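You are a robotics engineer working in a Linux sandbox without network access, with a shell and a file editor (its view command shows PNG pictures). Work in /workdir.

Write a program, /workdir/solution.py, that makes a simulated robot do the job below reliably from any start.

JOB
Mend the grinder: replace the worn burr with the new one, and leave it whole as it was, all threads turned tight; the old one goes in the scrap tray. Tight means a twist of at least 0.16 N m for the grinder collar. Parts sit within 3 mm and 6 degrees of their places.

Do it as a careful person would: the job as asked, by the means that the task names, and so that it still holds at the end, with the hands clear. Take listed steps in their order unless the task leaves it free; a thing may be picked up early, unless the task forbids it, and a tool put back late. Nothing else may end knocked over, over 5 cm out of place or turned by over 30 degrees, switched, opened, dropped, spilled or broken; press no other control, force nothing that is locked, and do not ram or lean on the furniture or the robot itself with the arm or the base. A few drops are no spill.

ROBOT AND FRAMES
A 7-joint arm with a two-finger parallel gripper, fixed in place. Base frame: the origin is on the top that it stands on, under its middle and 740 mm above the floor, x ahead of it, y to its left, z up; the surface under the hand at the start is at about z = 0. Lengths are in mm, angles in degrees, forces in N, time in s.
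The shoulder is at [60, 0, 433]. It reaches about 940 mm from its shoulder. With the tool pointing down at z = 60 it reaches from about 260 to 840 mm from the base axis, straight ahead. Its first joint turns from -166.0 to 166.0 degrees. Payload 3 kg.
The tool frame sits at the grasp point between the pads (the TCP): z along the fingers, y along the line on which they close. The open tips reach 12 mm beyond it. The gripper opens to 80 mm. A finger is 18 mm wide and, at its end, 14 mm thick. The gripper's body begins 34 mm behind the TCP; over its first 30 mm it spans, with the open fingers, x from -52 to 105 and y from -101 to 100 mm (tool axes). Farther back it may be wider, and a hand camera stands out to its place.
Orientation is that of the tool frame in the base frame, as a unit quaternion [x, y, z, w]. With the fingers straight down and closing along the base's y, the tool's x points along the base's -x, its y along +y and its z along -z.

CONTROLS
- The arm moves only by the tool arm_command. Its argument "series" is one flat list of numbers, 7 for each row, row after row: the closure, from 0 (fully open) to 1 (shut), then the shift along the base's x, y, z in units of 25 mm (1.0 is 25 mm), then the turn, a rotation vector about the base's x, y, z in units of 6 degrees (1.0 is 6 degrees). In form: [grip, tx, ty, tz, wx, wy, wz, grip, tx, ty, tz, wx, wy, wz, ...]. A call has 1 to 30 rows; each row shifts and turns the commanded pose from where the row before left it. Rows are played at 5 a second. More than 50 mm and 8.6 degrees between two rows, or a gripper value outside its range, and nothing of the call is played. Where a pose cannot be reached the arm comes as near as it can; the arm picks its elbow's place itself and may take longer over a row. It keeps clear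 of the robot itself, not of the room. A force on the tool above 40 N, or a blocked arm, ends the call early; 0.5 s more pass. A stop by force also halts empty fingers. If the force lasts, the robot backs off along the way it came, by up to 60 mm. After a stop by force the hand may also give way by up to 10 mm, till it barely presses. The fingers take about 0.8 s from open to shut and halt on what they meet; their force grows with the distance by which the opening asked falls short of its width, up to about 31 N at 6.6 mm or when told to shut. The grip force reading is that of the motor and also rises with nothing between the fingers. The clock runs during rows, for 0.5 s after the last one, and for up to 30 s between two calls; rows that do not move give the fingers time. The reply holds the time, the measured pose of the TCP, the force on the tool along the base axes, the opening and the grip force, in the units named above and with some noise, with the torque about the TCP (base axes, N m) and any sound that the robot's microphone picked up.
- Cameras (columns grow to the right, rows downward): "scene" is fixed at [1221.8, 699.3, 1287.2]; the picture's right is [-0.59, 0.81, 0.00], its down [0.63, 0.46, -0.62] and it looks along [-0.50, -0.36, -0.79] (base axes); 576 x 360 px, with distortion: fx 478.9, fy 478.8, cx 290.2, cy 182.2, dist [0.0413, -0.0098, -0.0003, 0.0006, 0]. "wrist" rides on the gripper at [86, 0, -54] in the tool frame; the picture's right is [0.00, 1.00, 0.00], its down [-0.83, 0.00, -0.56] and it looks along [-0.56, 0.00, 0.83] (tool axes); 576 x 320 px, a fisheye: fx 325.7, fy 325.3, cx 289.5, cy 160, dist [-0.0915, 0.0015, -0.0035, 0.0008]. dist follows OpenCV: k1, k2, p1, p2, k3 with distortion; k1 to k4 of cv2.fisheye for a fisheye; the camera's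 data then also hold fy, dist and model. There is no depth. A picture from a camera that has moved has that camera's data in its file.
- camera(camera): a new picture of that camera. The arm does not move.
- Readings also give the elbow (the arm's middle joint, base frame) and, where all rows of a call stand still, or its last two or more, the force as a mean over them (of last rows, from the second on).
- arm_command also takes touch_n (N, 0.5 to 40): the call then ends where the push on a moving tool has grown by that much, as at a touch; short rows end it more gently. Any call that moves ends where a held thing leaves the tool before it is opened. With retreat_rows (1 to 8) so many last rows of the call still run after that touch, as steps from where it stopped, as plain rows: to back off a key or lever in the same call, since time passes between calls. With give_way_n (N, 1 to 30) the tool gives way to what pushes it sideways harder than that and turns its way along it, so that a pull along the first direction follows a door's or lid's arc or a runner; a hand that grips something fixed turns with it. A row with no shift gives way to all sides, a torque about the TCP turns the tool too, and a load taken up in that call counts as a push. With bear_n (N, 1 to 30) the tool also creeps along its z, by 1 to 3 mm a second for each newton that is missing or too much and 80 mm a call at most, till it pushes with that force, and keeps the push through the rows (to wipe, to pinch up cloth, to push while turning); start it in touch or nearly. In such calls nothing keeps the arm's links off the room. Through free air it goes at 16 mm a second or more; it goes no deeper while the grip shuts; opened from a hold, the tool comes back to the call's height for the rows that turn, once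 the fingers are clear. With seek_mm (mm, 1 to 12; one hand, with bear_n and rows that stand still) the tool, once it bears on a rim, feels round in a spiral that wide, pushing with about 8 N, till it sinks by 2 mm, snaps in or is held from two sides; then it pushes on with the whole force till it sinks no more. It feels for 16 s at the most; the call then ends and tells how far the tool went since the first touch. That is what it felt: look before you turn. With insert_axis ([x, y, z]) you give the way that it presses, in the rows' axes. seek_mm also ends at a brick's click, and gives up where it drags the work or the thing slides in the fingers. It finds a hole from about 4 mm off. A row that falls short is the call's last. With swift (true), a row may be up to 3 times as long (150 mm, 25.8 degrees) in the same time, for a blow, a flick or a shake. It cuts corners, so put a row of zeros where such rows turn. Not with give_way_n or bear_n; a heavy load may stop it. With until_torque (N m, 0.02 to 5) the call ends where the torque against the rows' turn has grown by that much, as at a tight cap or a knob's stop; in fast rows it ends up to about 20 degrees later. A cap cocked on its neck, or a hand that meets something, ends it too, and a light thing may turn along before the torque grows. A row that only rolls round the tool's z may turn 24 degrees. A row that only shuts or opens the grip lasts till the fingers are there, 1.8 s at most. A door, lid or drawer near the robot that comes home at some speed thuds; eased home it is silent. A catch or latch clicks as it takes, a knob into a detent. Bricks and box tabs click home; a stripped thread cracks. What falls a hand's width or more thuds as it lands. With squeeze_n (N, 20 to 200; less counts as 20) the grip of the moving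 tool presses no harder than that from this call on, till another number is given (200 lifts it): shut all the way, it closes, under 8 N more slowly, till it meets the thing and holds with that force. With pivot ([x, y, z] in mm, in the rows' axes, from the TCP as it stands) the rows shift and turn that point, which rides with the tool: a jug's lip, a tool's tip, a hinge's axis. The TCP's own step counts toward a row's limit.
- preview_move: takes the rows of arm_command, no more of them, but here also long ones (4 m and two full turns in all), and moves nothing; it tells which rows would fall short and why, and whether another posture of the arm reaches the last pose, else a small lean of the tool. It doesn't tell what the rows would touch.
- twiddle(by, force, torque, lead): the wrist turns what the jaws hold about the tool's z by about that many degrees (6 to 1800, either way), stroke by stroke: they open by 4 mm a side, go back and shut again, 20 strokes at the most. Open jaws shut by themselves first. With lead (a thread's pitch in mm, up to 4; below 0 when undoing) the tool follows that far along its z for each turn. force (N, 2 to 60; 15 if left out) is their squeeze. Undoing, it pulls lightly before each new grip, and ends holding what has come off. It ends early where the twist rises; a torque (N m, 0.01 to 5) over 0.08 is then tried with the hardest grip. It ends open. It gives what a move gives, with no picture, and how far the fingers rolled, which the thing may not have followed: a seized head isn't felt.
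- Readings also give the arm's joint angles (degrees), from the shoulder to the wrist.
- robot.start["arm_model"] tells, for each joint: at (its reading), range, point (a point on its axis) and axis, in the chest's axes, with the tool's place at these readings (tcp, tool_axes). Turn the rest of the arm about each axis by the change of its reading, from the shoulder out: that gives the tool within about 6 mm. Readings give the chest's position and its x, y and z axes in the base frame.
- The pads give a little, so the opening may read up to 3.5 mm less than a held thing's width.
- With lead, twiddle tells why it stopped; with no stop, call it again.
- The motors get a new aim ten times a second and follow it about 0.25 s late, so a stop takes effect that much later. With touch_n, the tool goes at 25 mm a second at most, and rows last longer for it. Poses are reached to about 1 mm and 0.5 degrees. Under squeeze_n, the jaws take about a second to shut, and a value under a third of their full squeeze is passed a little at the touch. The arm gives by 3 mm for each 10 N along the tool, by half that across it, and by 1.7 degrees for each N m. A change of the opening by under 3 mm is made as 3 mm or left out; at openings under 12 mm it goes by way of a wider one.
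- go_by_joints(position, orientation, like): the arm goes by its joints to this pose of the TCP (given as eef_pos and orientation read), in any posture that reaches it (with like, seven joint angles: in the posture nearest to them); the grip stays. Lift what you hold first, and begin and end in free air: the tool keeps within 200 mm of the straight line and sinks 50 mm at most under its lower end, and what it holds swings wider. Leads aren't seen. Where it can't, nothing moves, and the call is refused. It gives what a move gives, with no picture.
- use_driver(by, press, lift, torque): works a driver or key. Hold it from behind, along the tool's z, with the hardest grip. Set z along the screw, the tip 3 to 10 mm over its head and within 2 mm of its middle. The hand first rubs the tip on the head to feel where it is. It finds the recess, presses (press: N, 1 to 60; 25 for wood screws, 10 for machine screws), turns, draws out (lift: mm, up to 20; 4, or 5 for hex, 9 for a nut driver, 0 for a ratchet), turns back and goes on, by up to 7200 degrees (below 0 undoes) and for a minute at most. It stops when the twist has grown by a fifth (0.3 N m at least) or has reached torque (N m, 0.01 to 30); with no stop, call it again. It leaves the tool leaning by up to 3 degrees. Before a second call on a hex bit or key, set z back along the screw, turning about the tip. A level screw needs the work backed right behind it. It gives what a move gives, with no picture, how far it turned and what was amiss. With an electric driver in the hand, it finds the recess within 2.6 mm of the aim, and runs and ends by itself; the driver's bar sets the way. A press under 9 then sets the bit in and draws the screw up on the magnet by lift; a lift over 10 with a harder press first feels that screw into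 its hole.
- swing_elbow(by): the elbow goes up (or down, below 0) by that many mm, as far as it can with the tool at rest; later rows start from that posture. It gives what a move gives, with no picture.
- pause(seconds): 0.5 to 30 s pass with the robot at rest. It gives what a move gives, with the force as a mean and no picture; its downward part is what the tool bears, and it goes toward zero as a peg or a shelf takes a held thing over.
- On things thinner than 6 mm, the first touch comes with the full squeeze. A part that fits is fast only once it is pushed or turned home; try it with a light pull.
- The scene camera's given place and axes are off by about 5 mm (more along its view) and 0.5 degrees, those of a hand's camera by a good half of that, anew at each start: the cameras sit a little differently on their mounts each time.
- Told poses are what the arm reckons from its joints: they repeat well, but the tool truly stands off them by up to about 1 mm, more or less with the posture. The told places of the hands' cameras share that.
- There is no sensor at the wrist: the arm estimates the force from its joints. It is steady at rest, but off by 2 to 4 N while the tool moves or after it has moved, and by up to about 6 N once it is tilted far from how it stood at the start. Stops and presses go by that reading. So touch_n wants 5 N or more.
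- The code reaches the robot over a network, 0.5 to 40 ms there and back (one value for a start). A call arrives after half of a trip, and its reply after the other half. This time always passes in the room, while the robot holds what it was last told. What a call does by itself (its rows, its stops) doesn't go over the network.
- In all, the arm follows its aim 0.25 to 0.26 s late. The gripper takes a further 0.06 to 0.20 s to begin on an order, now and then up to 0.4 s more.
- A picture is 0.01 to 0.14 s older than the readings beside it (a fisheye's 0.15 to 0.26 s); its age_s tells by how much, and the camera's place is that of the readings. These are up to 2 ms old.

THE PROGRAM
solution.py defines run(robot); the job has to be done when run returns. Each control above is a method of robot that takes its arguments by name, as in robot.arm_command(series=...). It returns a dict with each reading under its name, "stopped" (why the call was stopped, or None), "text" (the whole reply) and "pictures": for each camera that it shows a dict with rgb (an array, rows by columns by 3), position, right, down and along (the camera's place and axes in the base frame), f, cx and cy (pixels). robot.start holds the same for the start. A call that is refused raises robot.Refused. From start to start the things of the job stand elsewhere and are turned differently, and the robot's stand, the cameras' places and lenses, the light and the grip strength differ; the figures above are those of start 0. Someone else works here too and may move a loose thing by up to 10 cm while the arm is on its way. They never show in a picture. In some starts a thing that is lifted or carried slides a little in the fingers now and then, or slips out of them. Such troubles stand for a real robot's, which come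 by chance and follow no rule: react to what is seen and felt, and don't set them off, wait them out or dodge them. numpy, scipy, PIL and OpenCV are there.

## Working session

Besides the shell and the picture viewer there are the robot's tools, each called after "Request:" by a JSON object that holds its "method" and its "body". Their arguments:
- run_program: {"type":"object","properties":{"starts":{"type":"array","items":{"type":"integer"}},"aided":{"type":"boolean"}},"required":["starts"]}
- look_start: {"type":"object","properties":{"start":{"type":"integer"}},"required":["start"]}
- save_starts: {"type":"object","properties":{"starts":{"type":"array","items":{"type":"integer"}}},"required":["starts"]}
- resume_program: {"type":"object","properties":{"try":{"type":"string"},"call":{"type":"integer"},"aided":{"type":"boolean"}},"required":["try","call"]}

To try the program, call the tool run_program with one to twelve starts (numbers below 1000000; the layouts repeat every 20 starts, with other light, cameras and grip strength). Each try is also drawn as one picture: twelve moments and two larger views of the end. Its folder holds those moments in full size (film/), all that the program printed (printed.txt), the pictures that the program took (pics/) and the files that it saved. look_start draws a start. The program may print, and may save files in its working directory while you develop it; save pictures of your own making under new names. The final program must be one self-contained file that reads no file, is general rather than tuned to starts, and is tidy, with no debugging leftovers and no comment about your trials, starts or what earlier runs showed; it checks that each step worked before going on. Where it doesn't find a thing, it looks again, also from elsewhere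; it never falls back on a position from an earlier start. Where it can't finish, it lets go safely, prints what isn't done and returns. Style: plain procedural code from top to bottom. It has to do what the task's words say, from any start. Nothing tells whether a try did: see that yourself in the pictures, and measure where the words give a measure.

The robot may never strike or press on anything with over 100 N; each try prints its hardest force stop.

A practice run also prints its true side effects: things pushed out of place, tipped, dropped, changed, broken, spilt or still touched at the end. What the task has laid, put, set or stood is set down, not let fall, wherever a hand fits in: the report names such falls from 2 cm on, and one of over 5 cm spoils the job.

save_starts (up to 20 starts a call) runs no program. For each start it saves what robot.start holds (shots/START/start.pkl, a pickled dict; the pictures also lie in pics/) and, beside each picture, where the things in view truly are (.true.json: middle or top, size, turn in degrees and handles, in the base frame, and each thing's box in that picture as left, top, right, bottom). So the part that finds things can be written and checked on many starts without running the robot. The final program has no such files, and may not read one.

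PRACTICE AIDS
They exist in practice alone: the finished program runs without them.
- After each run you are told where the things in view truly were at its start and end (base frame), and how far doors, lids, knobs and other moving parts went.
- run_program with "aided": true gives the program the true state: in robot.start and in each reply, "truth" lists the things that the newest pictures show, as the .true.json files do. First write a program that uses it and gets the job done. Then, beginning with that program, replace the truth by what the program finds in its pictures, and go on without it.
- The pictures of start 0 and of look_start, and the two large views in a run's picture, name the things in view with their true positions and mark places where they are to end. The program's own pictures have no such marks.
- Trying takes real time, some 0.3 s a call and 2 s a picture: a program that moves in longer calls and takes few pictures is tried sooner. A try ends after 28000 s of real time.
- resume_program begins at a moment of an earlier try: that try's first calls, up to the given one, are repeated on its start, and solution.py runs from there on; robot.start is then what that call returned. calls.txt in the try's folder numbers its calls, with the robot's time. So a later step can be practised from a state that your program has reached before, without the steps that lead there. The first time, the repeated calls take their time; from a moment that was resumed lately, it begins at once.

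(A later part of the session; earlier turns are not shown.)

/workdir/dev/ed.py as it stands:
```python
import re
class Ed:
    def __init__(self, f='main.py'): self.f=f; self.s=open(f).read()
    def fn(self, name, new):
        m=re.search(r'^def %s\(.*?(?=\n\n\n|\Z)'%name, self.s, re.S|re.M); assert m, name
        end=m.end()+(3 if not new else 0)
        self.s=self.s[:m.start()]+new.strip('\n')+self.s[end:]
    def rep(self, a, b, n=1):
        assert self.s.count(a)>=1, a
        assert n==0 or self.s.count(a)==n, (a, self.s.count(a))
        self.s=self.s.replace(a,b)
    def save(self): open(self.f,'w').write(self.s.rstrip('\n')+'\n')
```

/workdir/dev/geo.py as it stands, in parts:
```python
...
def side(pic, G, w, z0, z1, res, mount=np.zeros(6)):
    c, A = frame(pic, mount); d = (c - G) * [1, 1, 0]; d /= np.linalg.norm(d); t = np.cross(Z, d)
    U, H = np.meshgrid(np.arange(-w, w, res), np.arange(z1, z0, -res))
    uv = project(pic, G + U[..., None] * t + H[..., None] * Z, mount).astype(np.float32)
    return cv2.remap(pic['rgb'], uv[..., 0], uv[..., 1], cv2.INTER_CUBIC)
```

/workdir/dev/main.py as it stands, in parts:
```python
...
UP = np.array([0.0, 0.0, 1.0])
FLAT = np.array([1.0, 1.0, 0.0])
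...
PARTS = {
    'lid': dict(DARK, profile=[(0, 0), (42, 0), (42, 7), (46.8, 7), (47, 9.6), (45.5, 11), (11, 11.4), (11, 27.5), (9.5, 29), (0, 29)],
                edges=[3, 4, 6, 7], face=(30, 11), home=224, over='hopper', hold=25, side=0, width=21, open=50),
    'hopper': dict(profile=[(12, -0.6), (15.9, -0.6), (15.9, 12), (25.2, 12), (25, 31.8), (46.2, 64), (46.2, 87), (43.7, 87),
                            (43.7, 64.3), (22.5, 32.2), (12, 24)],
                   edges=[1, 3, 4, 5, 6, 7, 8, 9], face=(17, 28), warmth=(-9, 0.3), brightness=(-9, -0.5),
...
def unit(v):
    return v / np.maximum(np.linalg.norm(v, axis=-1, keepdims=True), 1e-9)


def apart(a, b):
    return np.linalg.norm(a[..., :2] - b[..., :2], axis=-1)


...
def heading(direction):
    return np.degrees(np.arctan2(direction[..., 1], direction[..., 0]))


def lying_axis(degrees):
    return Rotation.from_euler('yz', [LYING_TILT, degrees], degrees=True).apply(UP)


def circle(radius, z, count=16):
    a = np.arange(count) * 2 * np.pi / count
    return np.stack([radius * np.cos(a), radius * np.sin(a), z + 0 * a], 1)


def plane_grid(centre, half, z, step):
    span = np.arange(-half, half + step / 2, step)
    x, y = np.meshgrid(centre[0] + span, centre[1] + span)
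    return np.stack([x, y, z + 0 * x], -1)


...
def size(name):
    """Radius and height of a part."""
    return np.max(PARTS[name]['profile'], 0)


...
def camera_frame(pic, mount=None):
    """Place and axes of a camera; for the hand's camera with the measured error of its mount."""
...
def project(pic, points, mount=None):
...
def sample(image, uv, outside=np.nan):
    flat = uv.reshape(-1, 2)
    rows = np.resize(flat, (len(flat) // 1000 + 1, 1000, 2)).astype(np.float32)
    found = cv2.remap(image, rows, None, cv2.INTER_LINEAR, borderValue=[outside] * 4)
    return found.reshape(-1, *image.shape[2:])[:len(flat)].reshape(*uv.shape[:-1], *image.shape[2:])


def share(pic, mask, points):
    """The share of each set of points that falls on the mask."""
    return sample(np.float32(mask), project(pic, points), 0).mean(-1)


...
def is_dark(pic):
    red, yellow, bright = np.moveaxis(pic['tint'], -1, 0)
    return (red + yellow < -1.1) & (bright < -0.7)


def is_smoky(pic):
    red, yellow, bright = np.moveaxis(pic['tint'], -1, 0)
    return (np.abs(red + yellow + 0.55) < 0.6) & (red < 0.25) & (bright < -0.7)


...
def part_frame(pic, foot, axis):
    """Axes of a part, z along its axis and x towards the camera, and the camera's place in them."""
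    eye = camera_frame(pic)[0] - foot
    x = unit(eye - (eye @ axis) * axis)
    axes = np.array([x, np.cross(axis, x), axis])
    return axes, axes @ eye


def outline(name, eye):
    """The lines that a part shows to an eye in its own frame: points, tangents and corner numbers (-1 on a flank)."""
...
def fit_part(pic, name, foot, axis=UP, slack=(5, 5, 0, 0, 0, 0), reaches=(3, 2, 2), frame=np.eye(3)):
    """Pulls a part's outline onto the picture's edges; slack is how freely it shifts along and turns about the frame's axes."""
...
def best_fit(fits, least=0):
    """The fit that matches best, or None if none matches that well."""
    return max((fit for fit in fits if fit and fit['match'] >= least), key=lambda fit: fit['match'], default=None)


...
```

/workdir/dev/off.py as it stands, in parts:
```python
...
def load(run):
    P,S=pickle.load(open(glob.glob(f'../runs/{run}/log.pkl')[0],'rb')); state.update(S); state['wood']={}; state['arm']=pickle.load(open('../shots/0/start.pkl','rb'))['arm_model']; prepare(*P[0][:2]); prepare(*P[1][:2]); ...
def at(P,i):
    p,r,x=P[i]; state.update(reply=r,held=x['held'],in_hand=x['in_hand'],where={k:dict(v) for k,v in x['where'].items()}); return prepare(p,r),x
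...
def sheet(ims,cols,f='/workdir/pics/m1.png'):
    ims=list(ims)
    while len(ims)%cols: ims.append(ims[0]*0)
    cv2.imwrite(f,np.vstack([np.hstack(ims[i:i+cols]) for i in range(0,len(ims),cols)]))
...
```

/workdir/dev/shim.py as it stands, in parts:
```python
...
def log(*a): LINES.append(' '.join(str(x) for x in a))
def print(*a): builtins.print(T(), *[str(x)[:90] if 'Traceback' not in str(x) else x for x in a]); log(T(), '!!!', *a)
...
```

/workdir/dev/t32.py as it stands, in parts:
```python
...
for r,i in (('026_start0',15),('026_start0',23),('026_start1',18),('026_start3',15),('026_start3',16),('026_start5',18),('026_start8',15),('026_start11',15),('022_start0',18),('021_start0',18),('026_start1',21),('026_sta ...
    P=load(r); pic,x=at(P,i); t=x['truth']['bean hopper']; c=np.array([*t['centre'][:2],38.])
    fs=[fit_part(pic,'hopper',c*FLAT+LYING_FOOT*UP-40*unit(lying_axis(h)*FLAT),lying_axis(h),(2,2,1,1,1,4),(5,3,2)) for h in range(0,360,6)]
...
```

View /workdir/pics/m1.png

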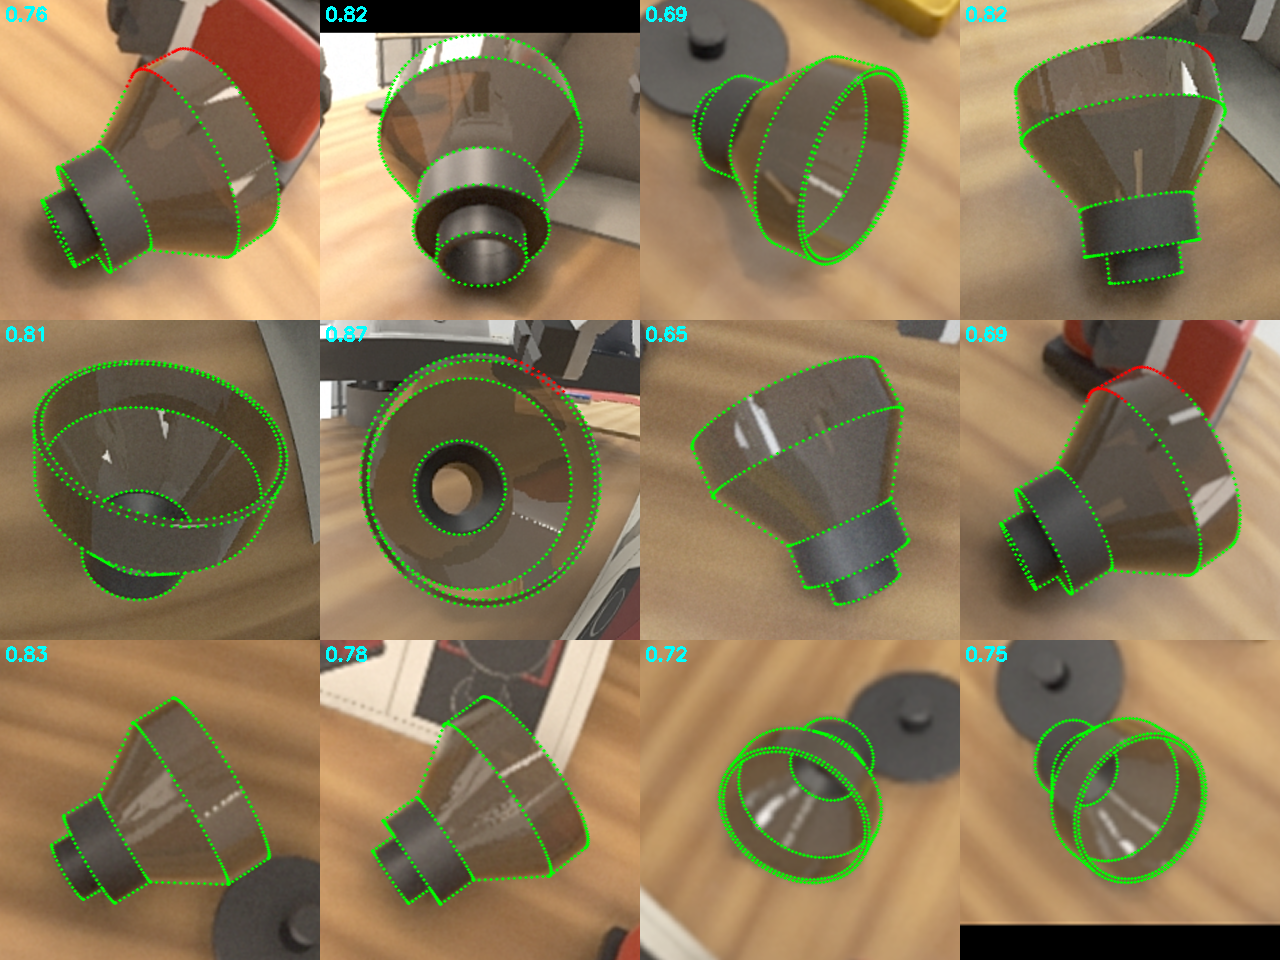

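```bash
cd /workdir/dev && cat > e29.py <<'E'
from ed import Ed
e=Ed()
e.fn('circle_scores','''
def edge_directions(pic, grid, step):
    """The picture's edges on a level grid, as complex numbers: how clear each is, and twice the angle of its normal."""
    view = cv2.GaussianBlur(sample(pic['light'], project(pic, grid)), (0, 0), 1.0)
    dy, dx = np.gradient(np.log(view + 0.01), axis=(0, 1))
    slope = np.nan_to_num(((dx + 1j * dy) ** 2).mean(2))
    return slope / (np.abs(slope) + 0.004 * step ** 2)


def agreement(edges, cells, normals, rim):
    """How well lines with these normals, so many cells away, agree with the edges; for each cell inside the rim."""
    columns, rows = np.clip(np.round(cells[:, :2]), -rim, rim).astype(int).T + rim
    kernel = np.zeros((2 * rim + 1, 2 * rim + 1), complex)
    np.add.at(kernel, (rows, columns), np.exp(2j * np.radians(heading(normals))))
    return sum(cv2.filter2D(np.float32(side(edges)), -1, np.float32(side(kernel))) for side in (np.real, np.imag))[rim:-rim, rim:-rim]


def circle_scores(pic, name, foot, half, step):
    """How well the circles of an upright part agree with the picture at each place of a square round foot."""
    axes, eye = part_frame(pic, foot, UP)
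    local, _, corners = outline(name, eye)
    rim = int(50 / step)
    total = 0
    for i in PARTS[name]['edges']:
        grid = plane_grid(foot, half + rim * step, foot[2] + PARTS[name]['profile'][i][1], step)
        points = local[corners == i] @ axes
        total = total + agreement(edge_directions(pic, grid, step), points / step, points, rim)
    return total / (corners >= 0).sum()
''')
e.fn('find_lying','''
def find_lying(pic, near, half):
    """The hopper on its side, or None. Its outline is tried in all directions on each smoky patch of the bowl's size."""
    grid = plane_grid(near, half, LYING_BOWL[2], 4)
    smoky = sample(np.float32(is_smoky(pic)), project(pic, grid), 0)
    patches = ndimage.gaussian_filter(smoky, 4) - 0.7 * ndimage.gaussian_filter(smoky, 10)
    peaks = (patches == ndimage.maximum_filter(patches, 9)) & (patches > 0.15)
    camera, guesses = camera_frame(pic)[0], []
    for bowl in grid[peaks][np.argsort(-patches[peaks])][:8]:
        edges = edge_directions(pic, plane_grid(bowl, 130, bowl[2], 2), 2)
        for axis in Rotation.from_euler('z', np.arange(0, 360, 10)[:, None], degrees=True).apply(unit(LYING_BOWL - LYING_FOOT)):
            foot = bowl - axis * np.linalg.norm(LYING_BOWL - LYING_FOOT)
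            axes, eye = part_frame(pic, foot, axis)
            local, tangents, _ = outline('hopper', eye)
            rays = foot + np.array([local, local + tangents]) @ axes - camera
            points, ahead = camera - bowl + rays * (bowl[2] - camera[2]) / rays[..., 2:]
            scores = agreement(edges, points / 2, np.cross(UP, ahead - points), 53) / len(points)
            guesses.append((scores.max(), plane_grid(foot, 24, foot[2], 2).reshape(-1, 3)[scores.argmax()], axis))
    return best_fit([fit_part(pic, 'hopper', foot, axis, (3, 3, 1, 1, 1, 5), (8, 5, 3, 2, 2))
                     for _, foot, axis in sorted(guesses, key=lambda guess: -guess[0])[:12]], 0.6)
''')
e.rep("""LYING_TILT = 67.5  # a hopper that has tipped over rests on its neck and its bowl
LYING_FOOT = 17.7
""","""LYING_FOOT, LYING_BOWL = np.array([[0, 0, 17.7], [53.6, 0, 39.9]])  # the axis of a hopper that has tipped over along x
LYING_TILT = 67.5
""")
e.save()
E
python3 e29.py && OMP_NUM_THREADS=1 python3 t31.py
```

```text
118.84593272209167
good 48 [0.66, 0.67, 0.68, 0.69, 0.69, 0.7, 0.72, 0.72, 0.72, 0.73, 0.74, 0.74, 0.74, 0.74, 0.75, 0.75, 0.76, 0.76, 0.77, 0.77, 0.78, 0.78, 0.78, 0.78, 0.79, 0.79, 0.79, 0.79, 0.79, 0.79, 0.79, 0.8, 0.8, 0.8, 0.8, 0.8, 0.81, 0.81, 0.82, 0.82, 0.82, 0.82, 0.83, 0.83, 0.84, 0.84, 0.85, 0.85]
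miss ('026_start0', 22, 'lying') 0.32 273 321
miss ('026_start0', 23, 'lying') 0.28 163 185
miss ('026_start0', 24, 'lying') 0.4 328 187
miss ('026_start1', 23, 'lying-edge') 0.47 188 515
miss ('026_start1', 24, 'lying-edge') 0.32 303 455
miss ('026_start1', 25, 'lying') 0.44 53 542
miss ('026_start1', 26, 'lying') 0.41 270 539
miss ('026_start1', 27, 'lying-edge') 0.25 344 467
miss ('026_start1', 28, 'lying') 0.43 295 556
miss ('026_start1', 29, 'lying') 0.46 255 553
miss ('026_start1', 30, 'lying') 0.73 276 468
miss ('026_start1', 31, 'lying-edge') 0.39 315 436
miss ('026_start5', 18, 'lying') 0.36 358 195
miss ('026_start5', 19, 'lying') 0.37 318 193
miss ('026_start11', 25, 'lying') 0.01 348 180
miss ('026_start11', 26, 'lying') 0.0 360 179
miss ('026_start11', 30, 'lying') 0.44 400 178
miss ('022_start0', 15, 'lying') 0.53 236 176
miss ('022_start0', 17, 'lying') 0.54 226 289
miss ('022_start0', 20, 'lying-edge') 0.63 92 505
miss ('022_start0', 21, 'lying-edge') 0.68 301 524
miss ('021_start0', 15, 'lying') 0.42 162 207
miss ('021_start0', 16, 'lying') 0.38 133 298
miss ('021_start0', 17, 'lying') 0.51 33 286
miss ('021_start0', 18, 'lying') 0.53 97 331
miss ('021_start0', 19, 'lying') 0.41 174 341
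miss ('021_start0', 20, 'lying-edge') 0.65 163 513
miss ('021_start0', 23, 'lying-edge') None None 507
false [('start0', 26, 'tilt180', np.float64(0.65)), ('start0', 28, 'tilt180', np.float64(0.64)), ('start0', 30, 'tilt180-edge', np.float64(0.64)), ('start0', 31, 'tilt180', np.float64(0.7)), ('start3', 24, 'tilt0-edge', np.float64(0.58)), ('start5', 22, 'tilt0', np.float64(0.54)), ('start8', 28, 'tilt0', np.float64(0.55)), ('start7', 18, 'tilt0', np.float64(0.53))]
```

```bash
cd /workdir/dev && cat > t33.py <<'E'
from off import *
import main
bf=main.best_fit
ims=[]
for r,i in (('026_start0',22),('026_start1',25),('026_start1',30),('022_start0',15),('022_start0',17),('022_start0',20),('022_start0',21),('021_start0',15),('021_start0',16),('021_start0',17),('021_start0',18),('021_start0',20)):
    P=load(r); pic,x=at(P,i); t=x['truth']['bean hopper']; c=np.array([*t['centre'][:2],38.])
    near=x['where']['hopper']['foot']*FLAT
    main.best_fit=lambda f,l=0: bf(f,0)
    f=find_lying(pic,near,300)
    m=is_smoky(pic); im=pic['rgb'][:,:,::-1].copy(); im[m]=im[m]//2+[0,80,0]
    grid = plane_grid(near, 300, LYING_BOWL[2], 4)
    smoky = sample(np.float32(is_smoky(pic)), project(pic, grid), 0)
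    patches = ndimage.gaussian_filter(smoky, 4) - 0.7 * ndimage.gaussian_filter(smoky, 10)
    peaks = (patches == ndimage.maximum_filter(patches, 9)) & (patches > 0.15)
    for k,b in enumerate(grid[peaks][np.argsort(-patches[peaks])][:14]): cv2.putText(im,str(k),tuple(int(v) for v in project(pic,b)+[-6,6]),0,.6,(0,0,255),2)
    axes,eye=part_frame(pic,f['foot'],f['axis'])
    for p in project(pic,outline('hopper',eye)[0]@axes+f['foot']): cv2.circle(im,(int(p[0]),int(p[1])),1,(255,255,0),-1)
    cv2.circle(im,tuple(int(v) for v in project(pic,c)),6,(255,0,255),2)
    ims.append(cv2.resize(im,None,fx=.75,fy=.75,interpolation=cv2.INTER_AREA))
sheet(ims,3)
E
python3 t33.py
```

```text
(no output)
```

View /workdir/pics/m1.png

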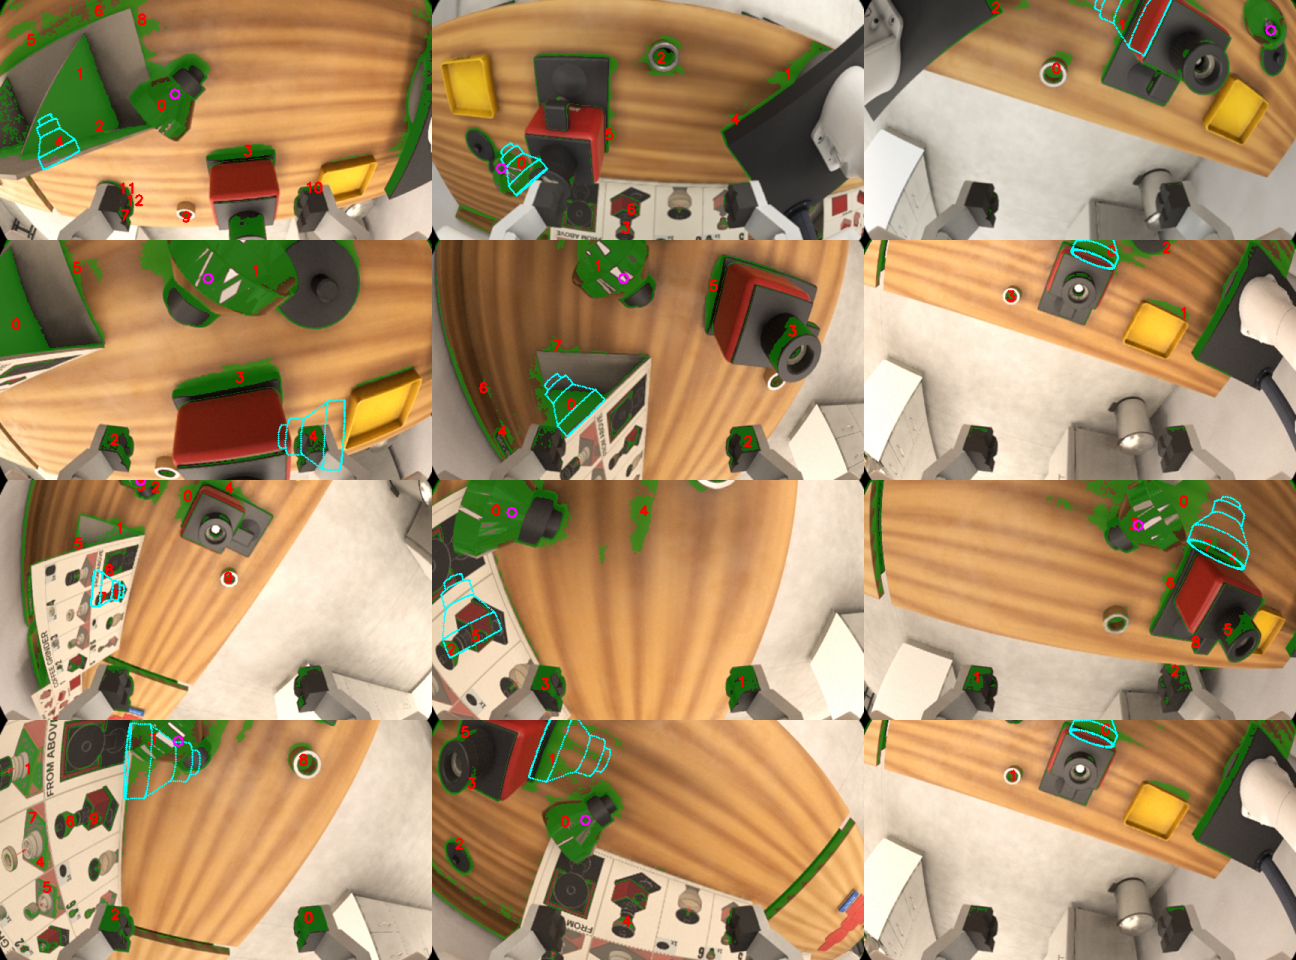

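```bash
cd /workdir/dev && cat > e30.py <<'E'
from ed import Ed
e=Ed()
e.fn('find_lying','''
def lying_guesses(pic, bowl):
    """The feet and axes at which the outline of a lying hopper agrees best with the picture, its bowl near the given point."""
    camera, guesses = camera_frame(pic)[0], []
    edges = edge_directions(pic, plane_grid(bowl, 130, bowl[2], 2), 2)
    for stem in Rotation.from_euler('z', np.arange(0, 360, 8)[:, None], degrees=True).apply(LYING_BOWL - LYING_FOOT):
        foot = bowl - stem
        axes, eye = part_frame(pic, foot, unit(stem))
        local, tangents, _ = outline('hopper', eye)
        rays = foot + np.array([local, local + tangents]) @ axes - camera
        points, ahead = camera - bowl + rays * (bowl[2] - camera[2]) / rays[..., 2:]
        scores = agreement(edges, points / 2, np.cross(UP, ahead - points), 53) / np.sqrt(len(points))
        guesses.append((scores.max(), plane_grid(foot, 24, foot[2], 2).reshape(-1, 3)[scores.argmax()], unit(stem)))
    return [guess[1:] for guess in sorted(guesses, key=lambda guess: -guess[0])[:5]]


def find_lying(pic, near, half):
    """The hopper on its side, or None. It is tried on each smoky patch of the size of its bowl."""
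    grid = plane_grid(near, half, LYING_BOWL[2], 4)
    smoky = sample(np.float32(is_smoky(pic)), project(pic, grid), 0)
    patches = ndimage.gaussian_filter(smoky, 4) - 0.7 * ndimage.gaussian_filter(smoky, 10)
    peaks = (patches == ndimage.maximum_filter(patches, 9)) & (patches > 0.2)
    fits = [fit_part(pic, 'hopper', foot, axis, (3, 3, 1, 1, 1, 5), (8, 5, 3, 2, 2))
            for bowl in grid[peaks][np.argsort(-patches[peaks])][:5] for foot, axis in lying_guesses(pic, bowl)]
    return best_fit([fit for fit in fits if share(pic, is_smoky(pic), fit['foot'] + 58 * fit['axis'] + circle(22, 0)) > 0.45], 0.6)
''')
e.save()
E
python3 e30.py && OMP_NUM_THREADS=1 python3 t31.py
```

```text
121.4138114452362
good 47 [0.5, 0.65, 0.67, 0.68, 0.69, 0.69, 0.72, 0.72, 0.72, 0.74, 0.74, 0.75, 0.75, 0.75, 0.75, 0.75, 0.76, 0.76, 0.76, 0.77, 0.78, 0.78, 0.78, 0.78, 0.78, 0.78, 0.79, 0.79, 0.79, 0.79, 0.79, 0.8, 0.8, 0.8, 0.8, 0.8, 0.8, 0.81, 0.82, 0.82, 0.82, 0.83, 0.83, 0.83, 0.84, 0.85, 0.85]
miss ('026_start0', 15, 'lying') 0.48 165 232
miss ('026_start0', 22, 'lying') 0.37 285 321
miss ('026_start0', 23, 'lying') 0.47 82 185
miss ('026_start0', 24, 'lying') 0.44 82 187
miss ('026_start1', 15, 'lying') 0.39 192 248
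miss ('026_start1', 23, 'lying-edge') None None 515
miss ('026_start1', 24, 'lying-edge') 0.26 507 455
miss ('026_start1', 25, 'lying') 0.43 53 542
miss ('026_start1', 26, 'lying') None None 539
miss ('026_start1', 27, 'lying-edge') 0.26 521 467
miss ('026_start1', 28, 'lying') 0.39 43 556
miss ('026_start1', 29, 'lying') None None 553
miss ('026_start1', 30, 'lying') None None 468
miss ('026_start1', 31, 'lying-edge') 0.25 560 436
miss ('026_start5', 18, 'lying') 0.37 369 195
miss ('026_start5', 19, 'lying') 0.37 318 193
miss ('026_start11', 15, 'lying') 0.62 181 224
miss ('026_start11', 25, 'lying') 0.28 94 180
miss ('026_start11', 26, 'lying') 0.3 90 179
miss ('026_start11', 30, 'lying') 0.44 400 178
miss ('022_start0', 20, 'lying-edge') 0.62 92 505
miss ('022_start0', 21, 'lying-edge') 0.61 118 524
miss ('022_start0', 23, 'lying') 0.44 25 557
miss ('021_start0', 15, 'lying') 0.4 20 207
miss ('021_start0', 17, 'lying') 0.51 33 286
miss ('021_start0', 18, 'lying') 0.54 101 331
miss ('021_start0', 19, 'lying') 0.46 25 341
miss ('021_start0', 20, 'lying-edge') 0.61 167 513
miss ('021_start0', 23, 'lying-edge') None None 507
false [('start0', 26, 'tilt180', np.float64(0.64)), ('start0', 28, 'tilt180', np.float64(0.64)), ('start0', 30, 'tilt180-edge', np.float64(0.64)), ('start0', 31, 'tilt180', np.float64(0.7)), ('start3', 25, 'tilt0', np.float64(0.53)), ('start5', 22, 'tilt0', np.float64(0.54)), ('start13', 15, 'tilt0', np.float64(0.6)), ('start13', 18, 'tilt0', np.float64(0.59))]
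```

```bash
cd /workdir/dev && cat > t34.py <<'E'
from off import *
np.set_printoptions(precision=2)
for r,i in (('026_start0',22),('026_start0',15),('026_start1',15),('021_start0',15),('021_start0',18),('021_start0',19),('026_start11',15)):
    P=load(r); pic,x=at(P,i); t=x['truth']['bean hopper']; c=np.array([*t['centre'][:2],38.])
    f=best_fit([fit_part(pic,'hopper',c*FLAT+LYING_FOOT-40*unit(lying_axis(h)*FLAT),lying_axis(h),(2,2,1,1,1,4),(5,3,2)) for h in range(0,360,6)])
    tb=f['foot']+58*f['axis']
    near=x['where']['hopper']['foot']*FLAT
    grid = plane_grid(near, 300, LYING_BOWL[2], 4)
    smoky = sample(np.float32(is_smoky(pic)), project(pic, grid), 0)
    patches = ndimage.gaussian_filter(smoky, 4) - 0.7 * ndimage.gaussian_filter(smoky, 10)
    peaks = (patches == ndimage.maximum_filter(patches, 9)) & (patches > 0.2)
    B=grid[peaks][np.argsort(-patches[peaks])]; k=np.argmin(apart(B,tb))
    print(r,i,'m %.2f'%f['match'],'head %d'%heading(f['axis']),'blob',k,(B[k]-tb)[:2],[(int(heading(a)),int(apart(ft,f['foot']))) for ft,a in lying_guesses(pic,B[k])],'| at truth',[(int(heading(a)),int(apart(ft,f['foot']))) for ft,a in lying_guesses(pic,tb)][:2])
E
python3 t34.py
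```

```text
026_start0 22 m 0.75 head 35 blob 0 [10.55  4.24] [(176, 108), (168, 104), (-87, 88), (160, 99), (-104, 125)] | at truth [(168, 104), (176, 110)]
026_start0 15 m 0.76 head 72 blob 1 [-2.16 17.02] [(-96, 142), (-87, 141), (-80, 139), (-104, 139), (-144, 113)] | at truth [(-152, 108), (-144, 113)]
026_start1 15 m 0.73 head -129 blob 0 [-2.65 -8.59] [(-152, 49), (16, 93), (8, 93), (80, 129), (72, 131)] | at truth [(-152, 39), (119, 68)]
021_start0 15 m 0.81 head -123 blob 0 [ 2.14 -3.04] [(0, 86), (8, 90), (16, 101), (-8, 90), (24, 104)] | at truth [(-8, 92), (0, 91)]
021_start0 18 m 0.78 head -122 blob 0 [-18.32  -2.63] [(128, 74), (119, 78), (-15, 99), (-8, 89), (0, 92)] | at truth [(-23, 87), (-8, 117)]
021_start0 19 m 0.78 head -122 blob 0 [-21.83 -19.73] [(136, 86), (112, 93), (104, 94), (128, 91), (48, 138)] | at truth [(119, 90), (-87, 16)]
026_start11 15 m 0.69 head 65 blob 1 [1.27 7.99] [(176, 91), (-176, 110), (-168, 115), (-112, 138), (-152, 111)] | at truth [(176, 91), (-176, 106)]
```

```bash
cd /workdir/dev && cat > t35.py <<'E'
from off import *
ims=[]
for r,i in (('026_start0',22),('026_start1',15),('021_start0',18),('026_start11',15)):
    P=load(r); pic,x=at(P,i); t=x['truth']['bean hopper']; c=np.array([*t['centre'][:2],38.])
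    f=best_fit([fit_part(pic,'hopper',c*FLAT+LYING_FOOT-40*unit(lying_axis(h)*FLAT),lying_axis(h),(2,2,1,1,1,4),(5,3,2)) for h in range(0,360,6)])
    bowl=(f['foot']+58*f['axis'])*FLAT+39.9*UP; camera=camera_frame(pic)[0]
    g=plane_grid(bowl,130,bowl[2],2); edges=edge_directions(pic,g,2)
    axes, eye = part_frame(pic, f['foot'], f['axis']); local, tangents, _ = outline('hopper', eye)
    rays = f['foot'] + np.array([local, local + tangents]) @ axes - camera
    points, ahead = camera - bowl + rays * (bowl[2] - camera[2]) / rays[..., 2:]
    s=agreement(edges, points / 2, np.cross(UP, ahead - points), 53)/len(points)
    print(len(points),s[12,12],s.max(),s.min())
    hsv=np.uint8(np.stack([(np.angle(edges)%(2*np.pi))*90/np.pi,255+0*edges.real,255*np.abs(edges)],-1))
    im=cv2.resize(cv2.cvtColor(hsv,cv2.COLOR_HSV2BGR),None,fx=3,fy=3,interpolation=cv2.INTER_NEAREST); im2=im.copy()
    for p in points: cv2.circle(im2,(int((p[0]/2+65)*3+1),int((p[1]/2+65)*3+1)),1,(255,255,255),-1)
    ims+=[im2]
sheet(ims,2)
E
python3 t35.py
```

```text
265 0.3402197 0.3402197 -0.12980944
253 0.32666954 0.32666954 -0.08320185
281 0.28799337 0.28799337 -0.16684091
295 0.34409696 0.34409696 -0.14700638
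```

View /workdir/pics/m1.png

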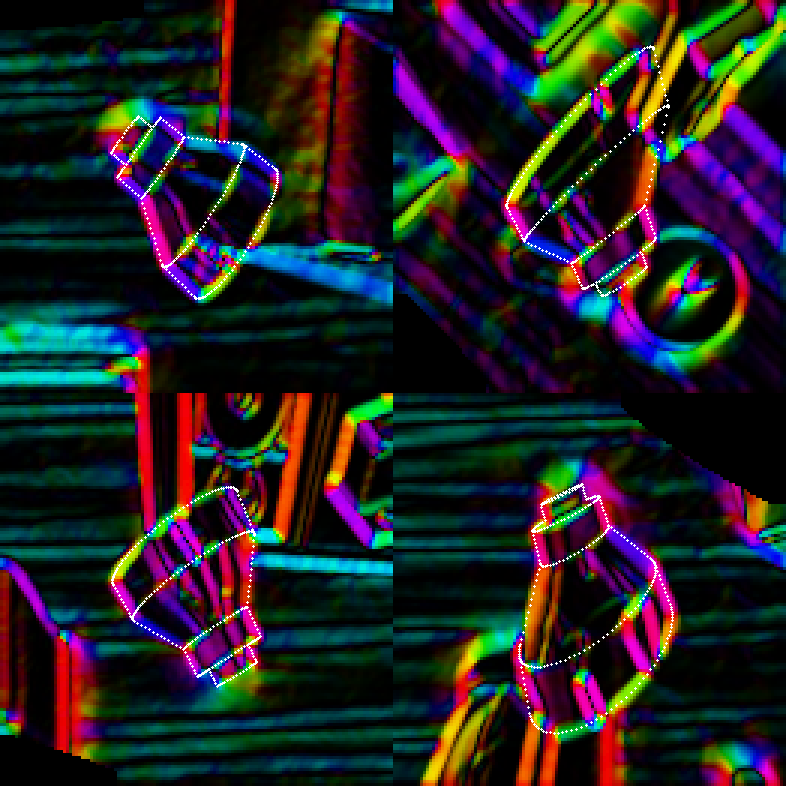

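```bash
cd /workdir/dev && cat > e31.py <<'E'
from ed import Ed
e=Ed()
e.fn('lying_guesses','''
def lying_guesses(pic, bowl):
    """The feet and axes at which a lying hopper, its bowl near the given point, agrees best with the edges and colours."""
    camera, black, smoky, guesses = camera_frame(pic)[0], is_dark(pic), is_smoky(pic), []
    edges = edge_directions(pic, plane_grid(bowl, 130, bowl[2], 2), 2)
    for stem in Rotation.from_euler('z', np.arange(0, 360, 8)[:, None], degrees=True).apply(LYING_BOWL - LYING_FOOT):
        foot, axis = bowl - stem, unit(stem)
        axes, eye = part_frame(pic, foot, axis)
        local, tangents, _ = outline('hopper', eye)
        rays = foot + np.array([local, local + tangents]) @ axes - camera
        points, ahead = camera - bowl + rays * (bowl[2] - camera[2]) / rays[..., 2:]
        feet = plane_grid(foot, 24, foot[2], 2).reshape(-1, 1, 3)
        scores = (2 * agreement(edges, points / 2, np.cross(UP, ahead - points), 53).ravel() / len(points)
                  + share(pic, black, feet + np.vstack([circle(11, 5, 6), circle(19, 20, 8)]) @ axes)
                  + share(pic, smoky, feet + np.vstack([circle(28, 50, 8), circle(38, 76, 12)]) @ axes))
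        guesses.append((scores.max(), feet[scores.argmax(), 0], axis))
    return [guess[1:] for guess in sorted(guesses, key=lambda guess: -guess[0])[:5]]
''')
e.save()
E
python3 e31.py && python3 t34.py && OMP_NUM_THREADS=1 python3 t31.py
```

```text
026_start0 22 m 0.75 head 35 blob 0 [10.55  4.24] [(31, 3), (39, 1), (24, 11), (48, 19), (8, 4)] | at truth [(31, 3), (39, 1)]
026_start0 15 m 0.76 head 72 blob 1 [-2.16 17.02] [(72, 2), (64, 14), (80, 12), (56, 19), (48, 22)] | at truth [(72, 2), (56, 18)]
026_start1 15 m 0.73 head -129 blob 0 [-2.65 -8.59] [(-136, 7), (-144, 18), (-128, 4), (-152, 30), (-120, 4)] | at truth [(-136, 6), (-144, 19)]
021_start0 15 m 0.81 head -123 blob 0 [ 2.14 -3.04] [(-120, 0), (-128, 2), (-136, 5), (-144, 6), (-112, 3)] | at truth [(-120, 0), (-128, 3)]
021_start0 18 m 0.78 head -122 blob 0 [-18.32  -2.63] [(-120, 2), (-128, 4), (-144, 10), (-136, 16), (-112, 4)] | at truth [(-120, 2), (-128, 3)]
021_start0 19 m 0.78 head -122 blob 0 [-21.83 -19.73] [(-120, 2), (-128, 0), (-112, 10), (-104, 17), (-136, 4)] | at truth [(-120, 2), (-128, 1)]
026_start11 15 m 0.69 head 65 blob 1 [1.27 7.99] [(64, 1), (48, 19), (56, 13), (72, 2), (39, 23)] | at truth [(64, 1), (48, 20)]
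143.68450260162354
good 56 [0.47, 0.66, 0.67, 0.68, 0.69, 0.69, 0.69, 0.69, 0.7, 0.71, 0.72, 0.72, 0.73, 0.73, 0.74, 0.74, 0.75, 0.75, 0.75, 0.75, 0.75, 0.76, 0.76, 0.77, 0.77, 0.77, 0.77, 0.77, 0.78, 0.78, 0.78, 0.78, 0.78, 0.79, 0.79, 0.79, 0.79, 0.8, 0.8, 0.8, 0.8, 0.8, 0.8, 0.81, 0.81, 0.81, 0.81, 0.82, 0.82, 0.83, 0.83, 0.83, 0.84, 0.84, 0.85, 0.85]
miss ('026_start0', 23, 'lying') 0.37 334 185
miss ('026_start0', 24, 'lying') 0.42 336 187
miss ('026_start1', 23, 'lying-edge') None None 515
miss ('026_start1', 24, 'lying-edge') 0.17 511 455
miss ('026_start1', 25, 'lying') 0.42 73 542
miss ('026_start1', 26, 'lying') None None 539
miss ('026_start1', 27, 'lying-edge') 0.23 556 467
miss ('026_start1', 28, 'lying') 0.41 79 556
miss ('026_start1', 29, 'lying') None None 553
miss ('026_start1', 30, 'lying') None None 468
miss ('026_start1', 31, 'lying-edge') 0.33 510 436
miss ('026_start5', 18, 'lying') 0.38 363 195
miss ('026_start5', 19, 'lying') 0.36 76 193
miss ('026_start11', 25, 'lying') 0.39 44 180
miss ('026_start11', 26, 'lying') 0.41 25 179
miss ('026_start11', 30, 'lying') 0.44 221 178
miss ('022_start0', 20, 'lying-edge') 0.37 138 505
miss ('022_start0', 21, 'lying-edge') 0.43 166 524
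miss ('021_start0', 20, 'lying-edge') 0.37 187 513
miss ('021_start0', 23, 'lying-edge') None None 507
false [('start0', 28, 'tilt180', np.float64(0.66)), ('start0', 31, 'tilt180', np.float64(0.68)), ('start3', 25, 'tilt0', np.float64(0.53)), ('start5', 22, 'tilt0', np.float64(0.54))]
```

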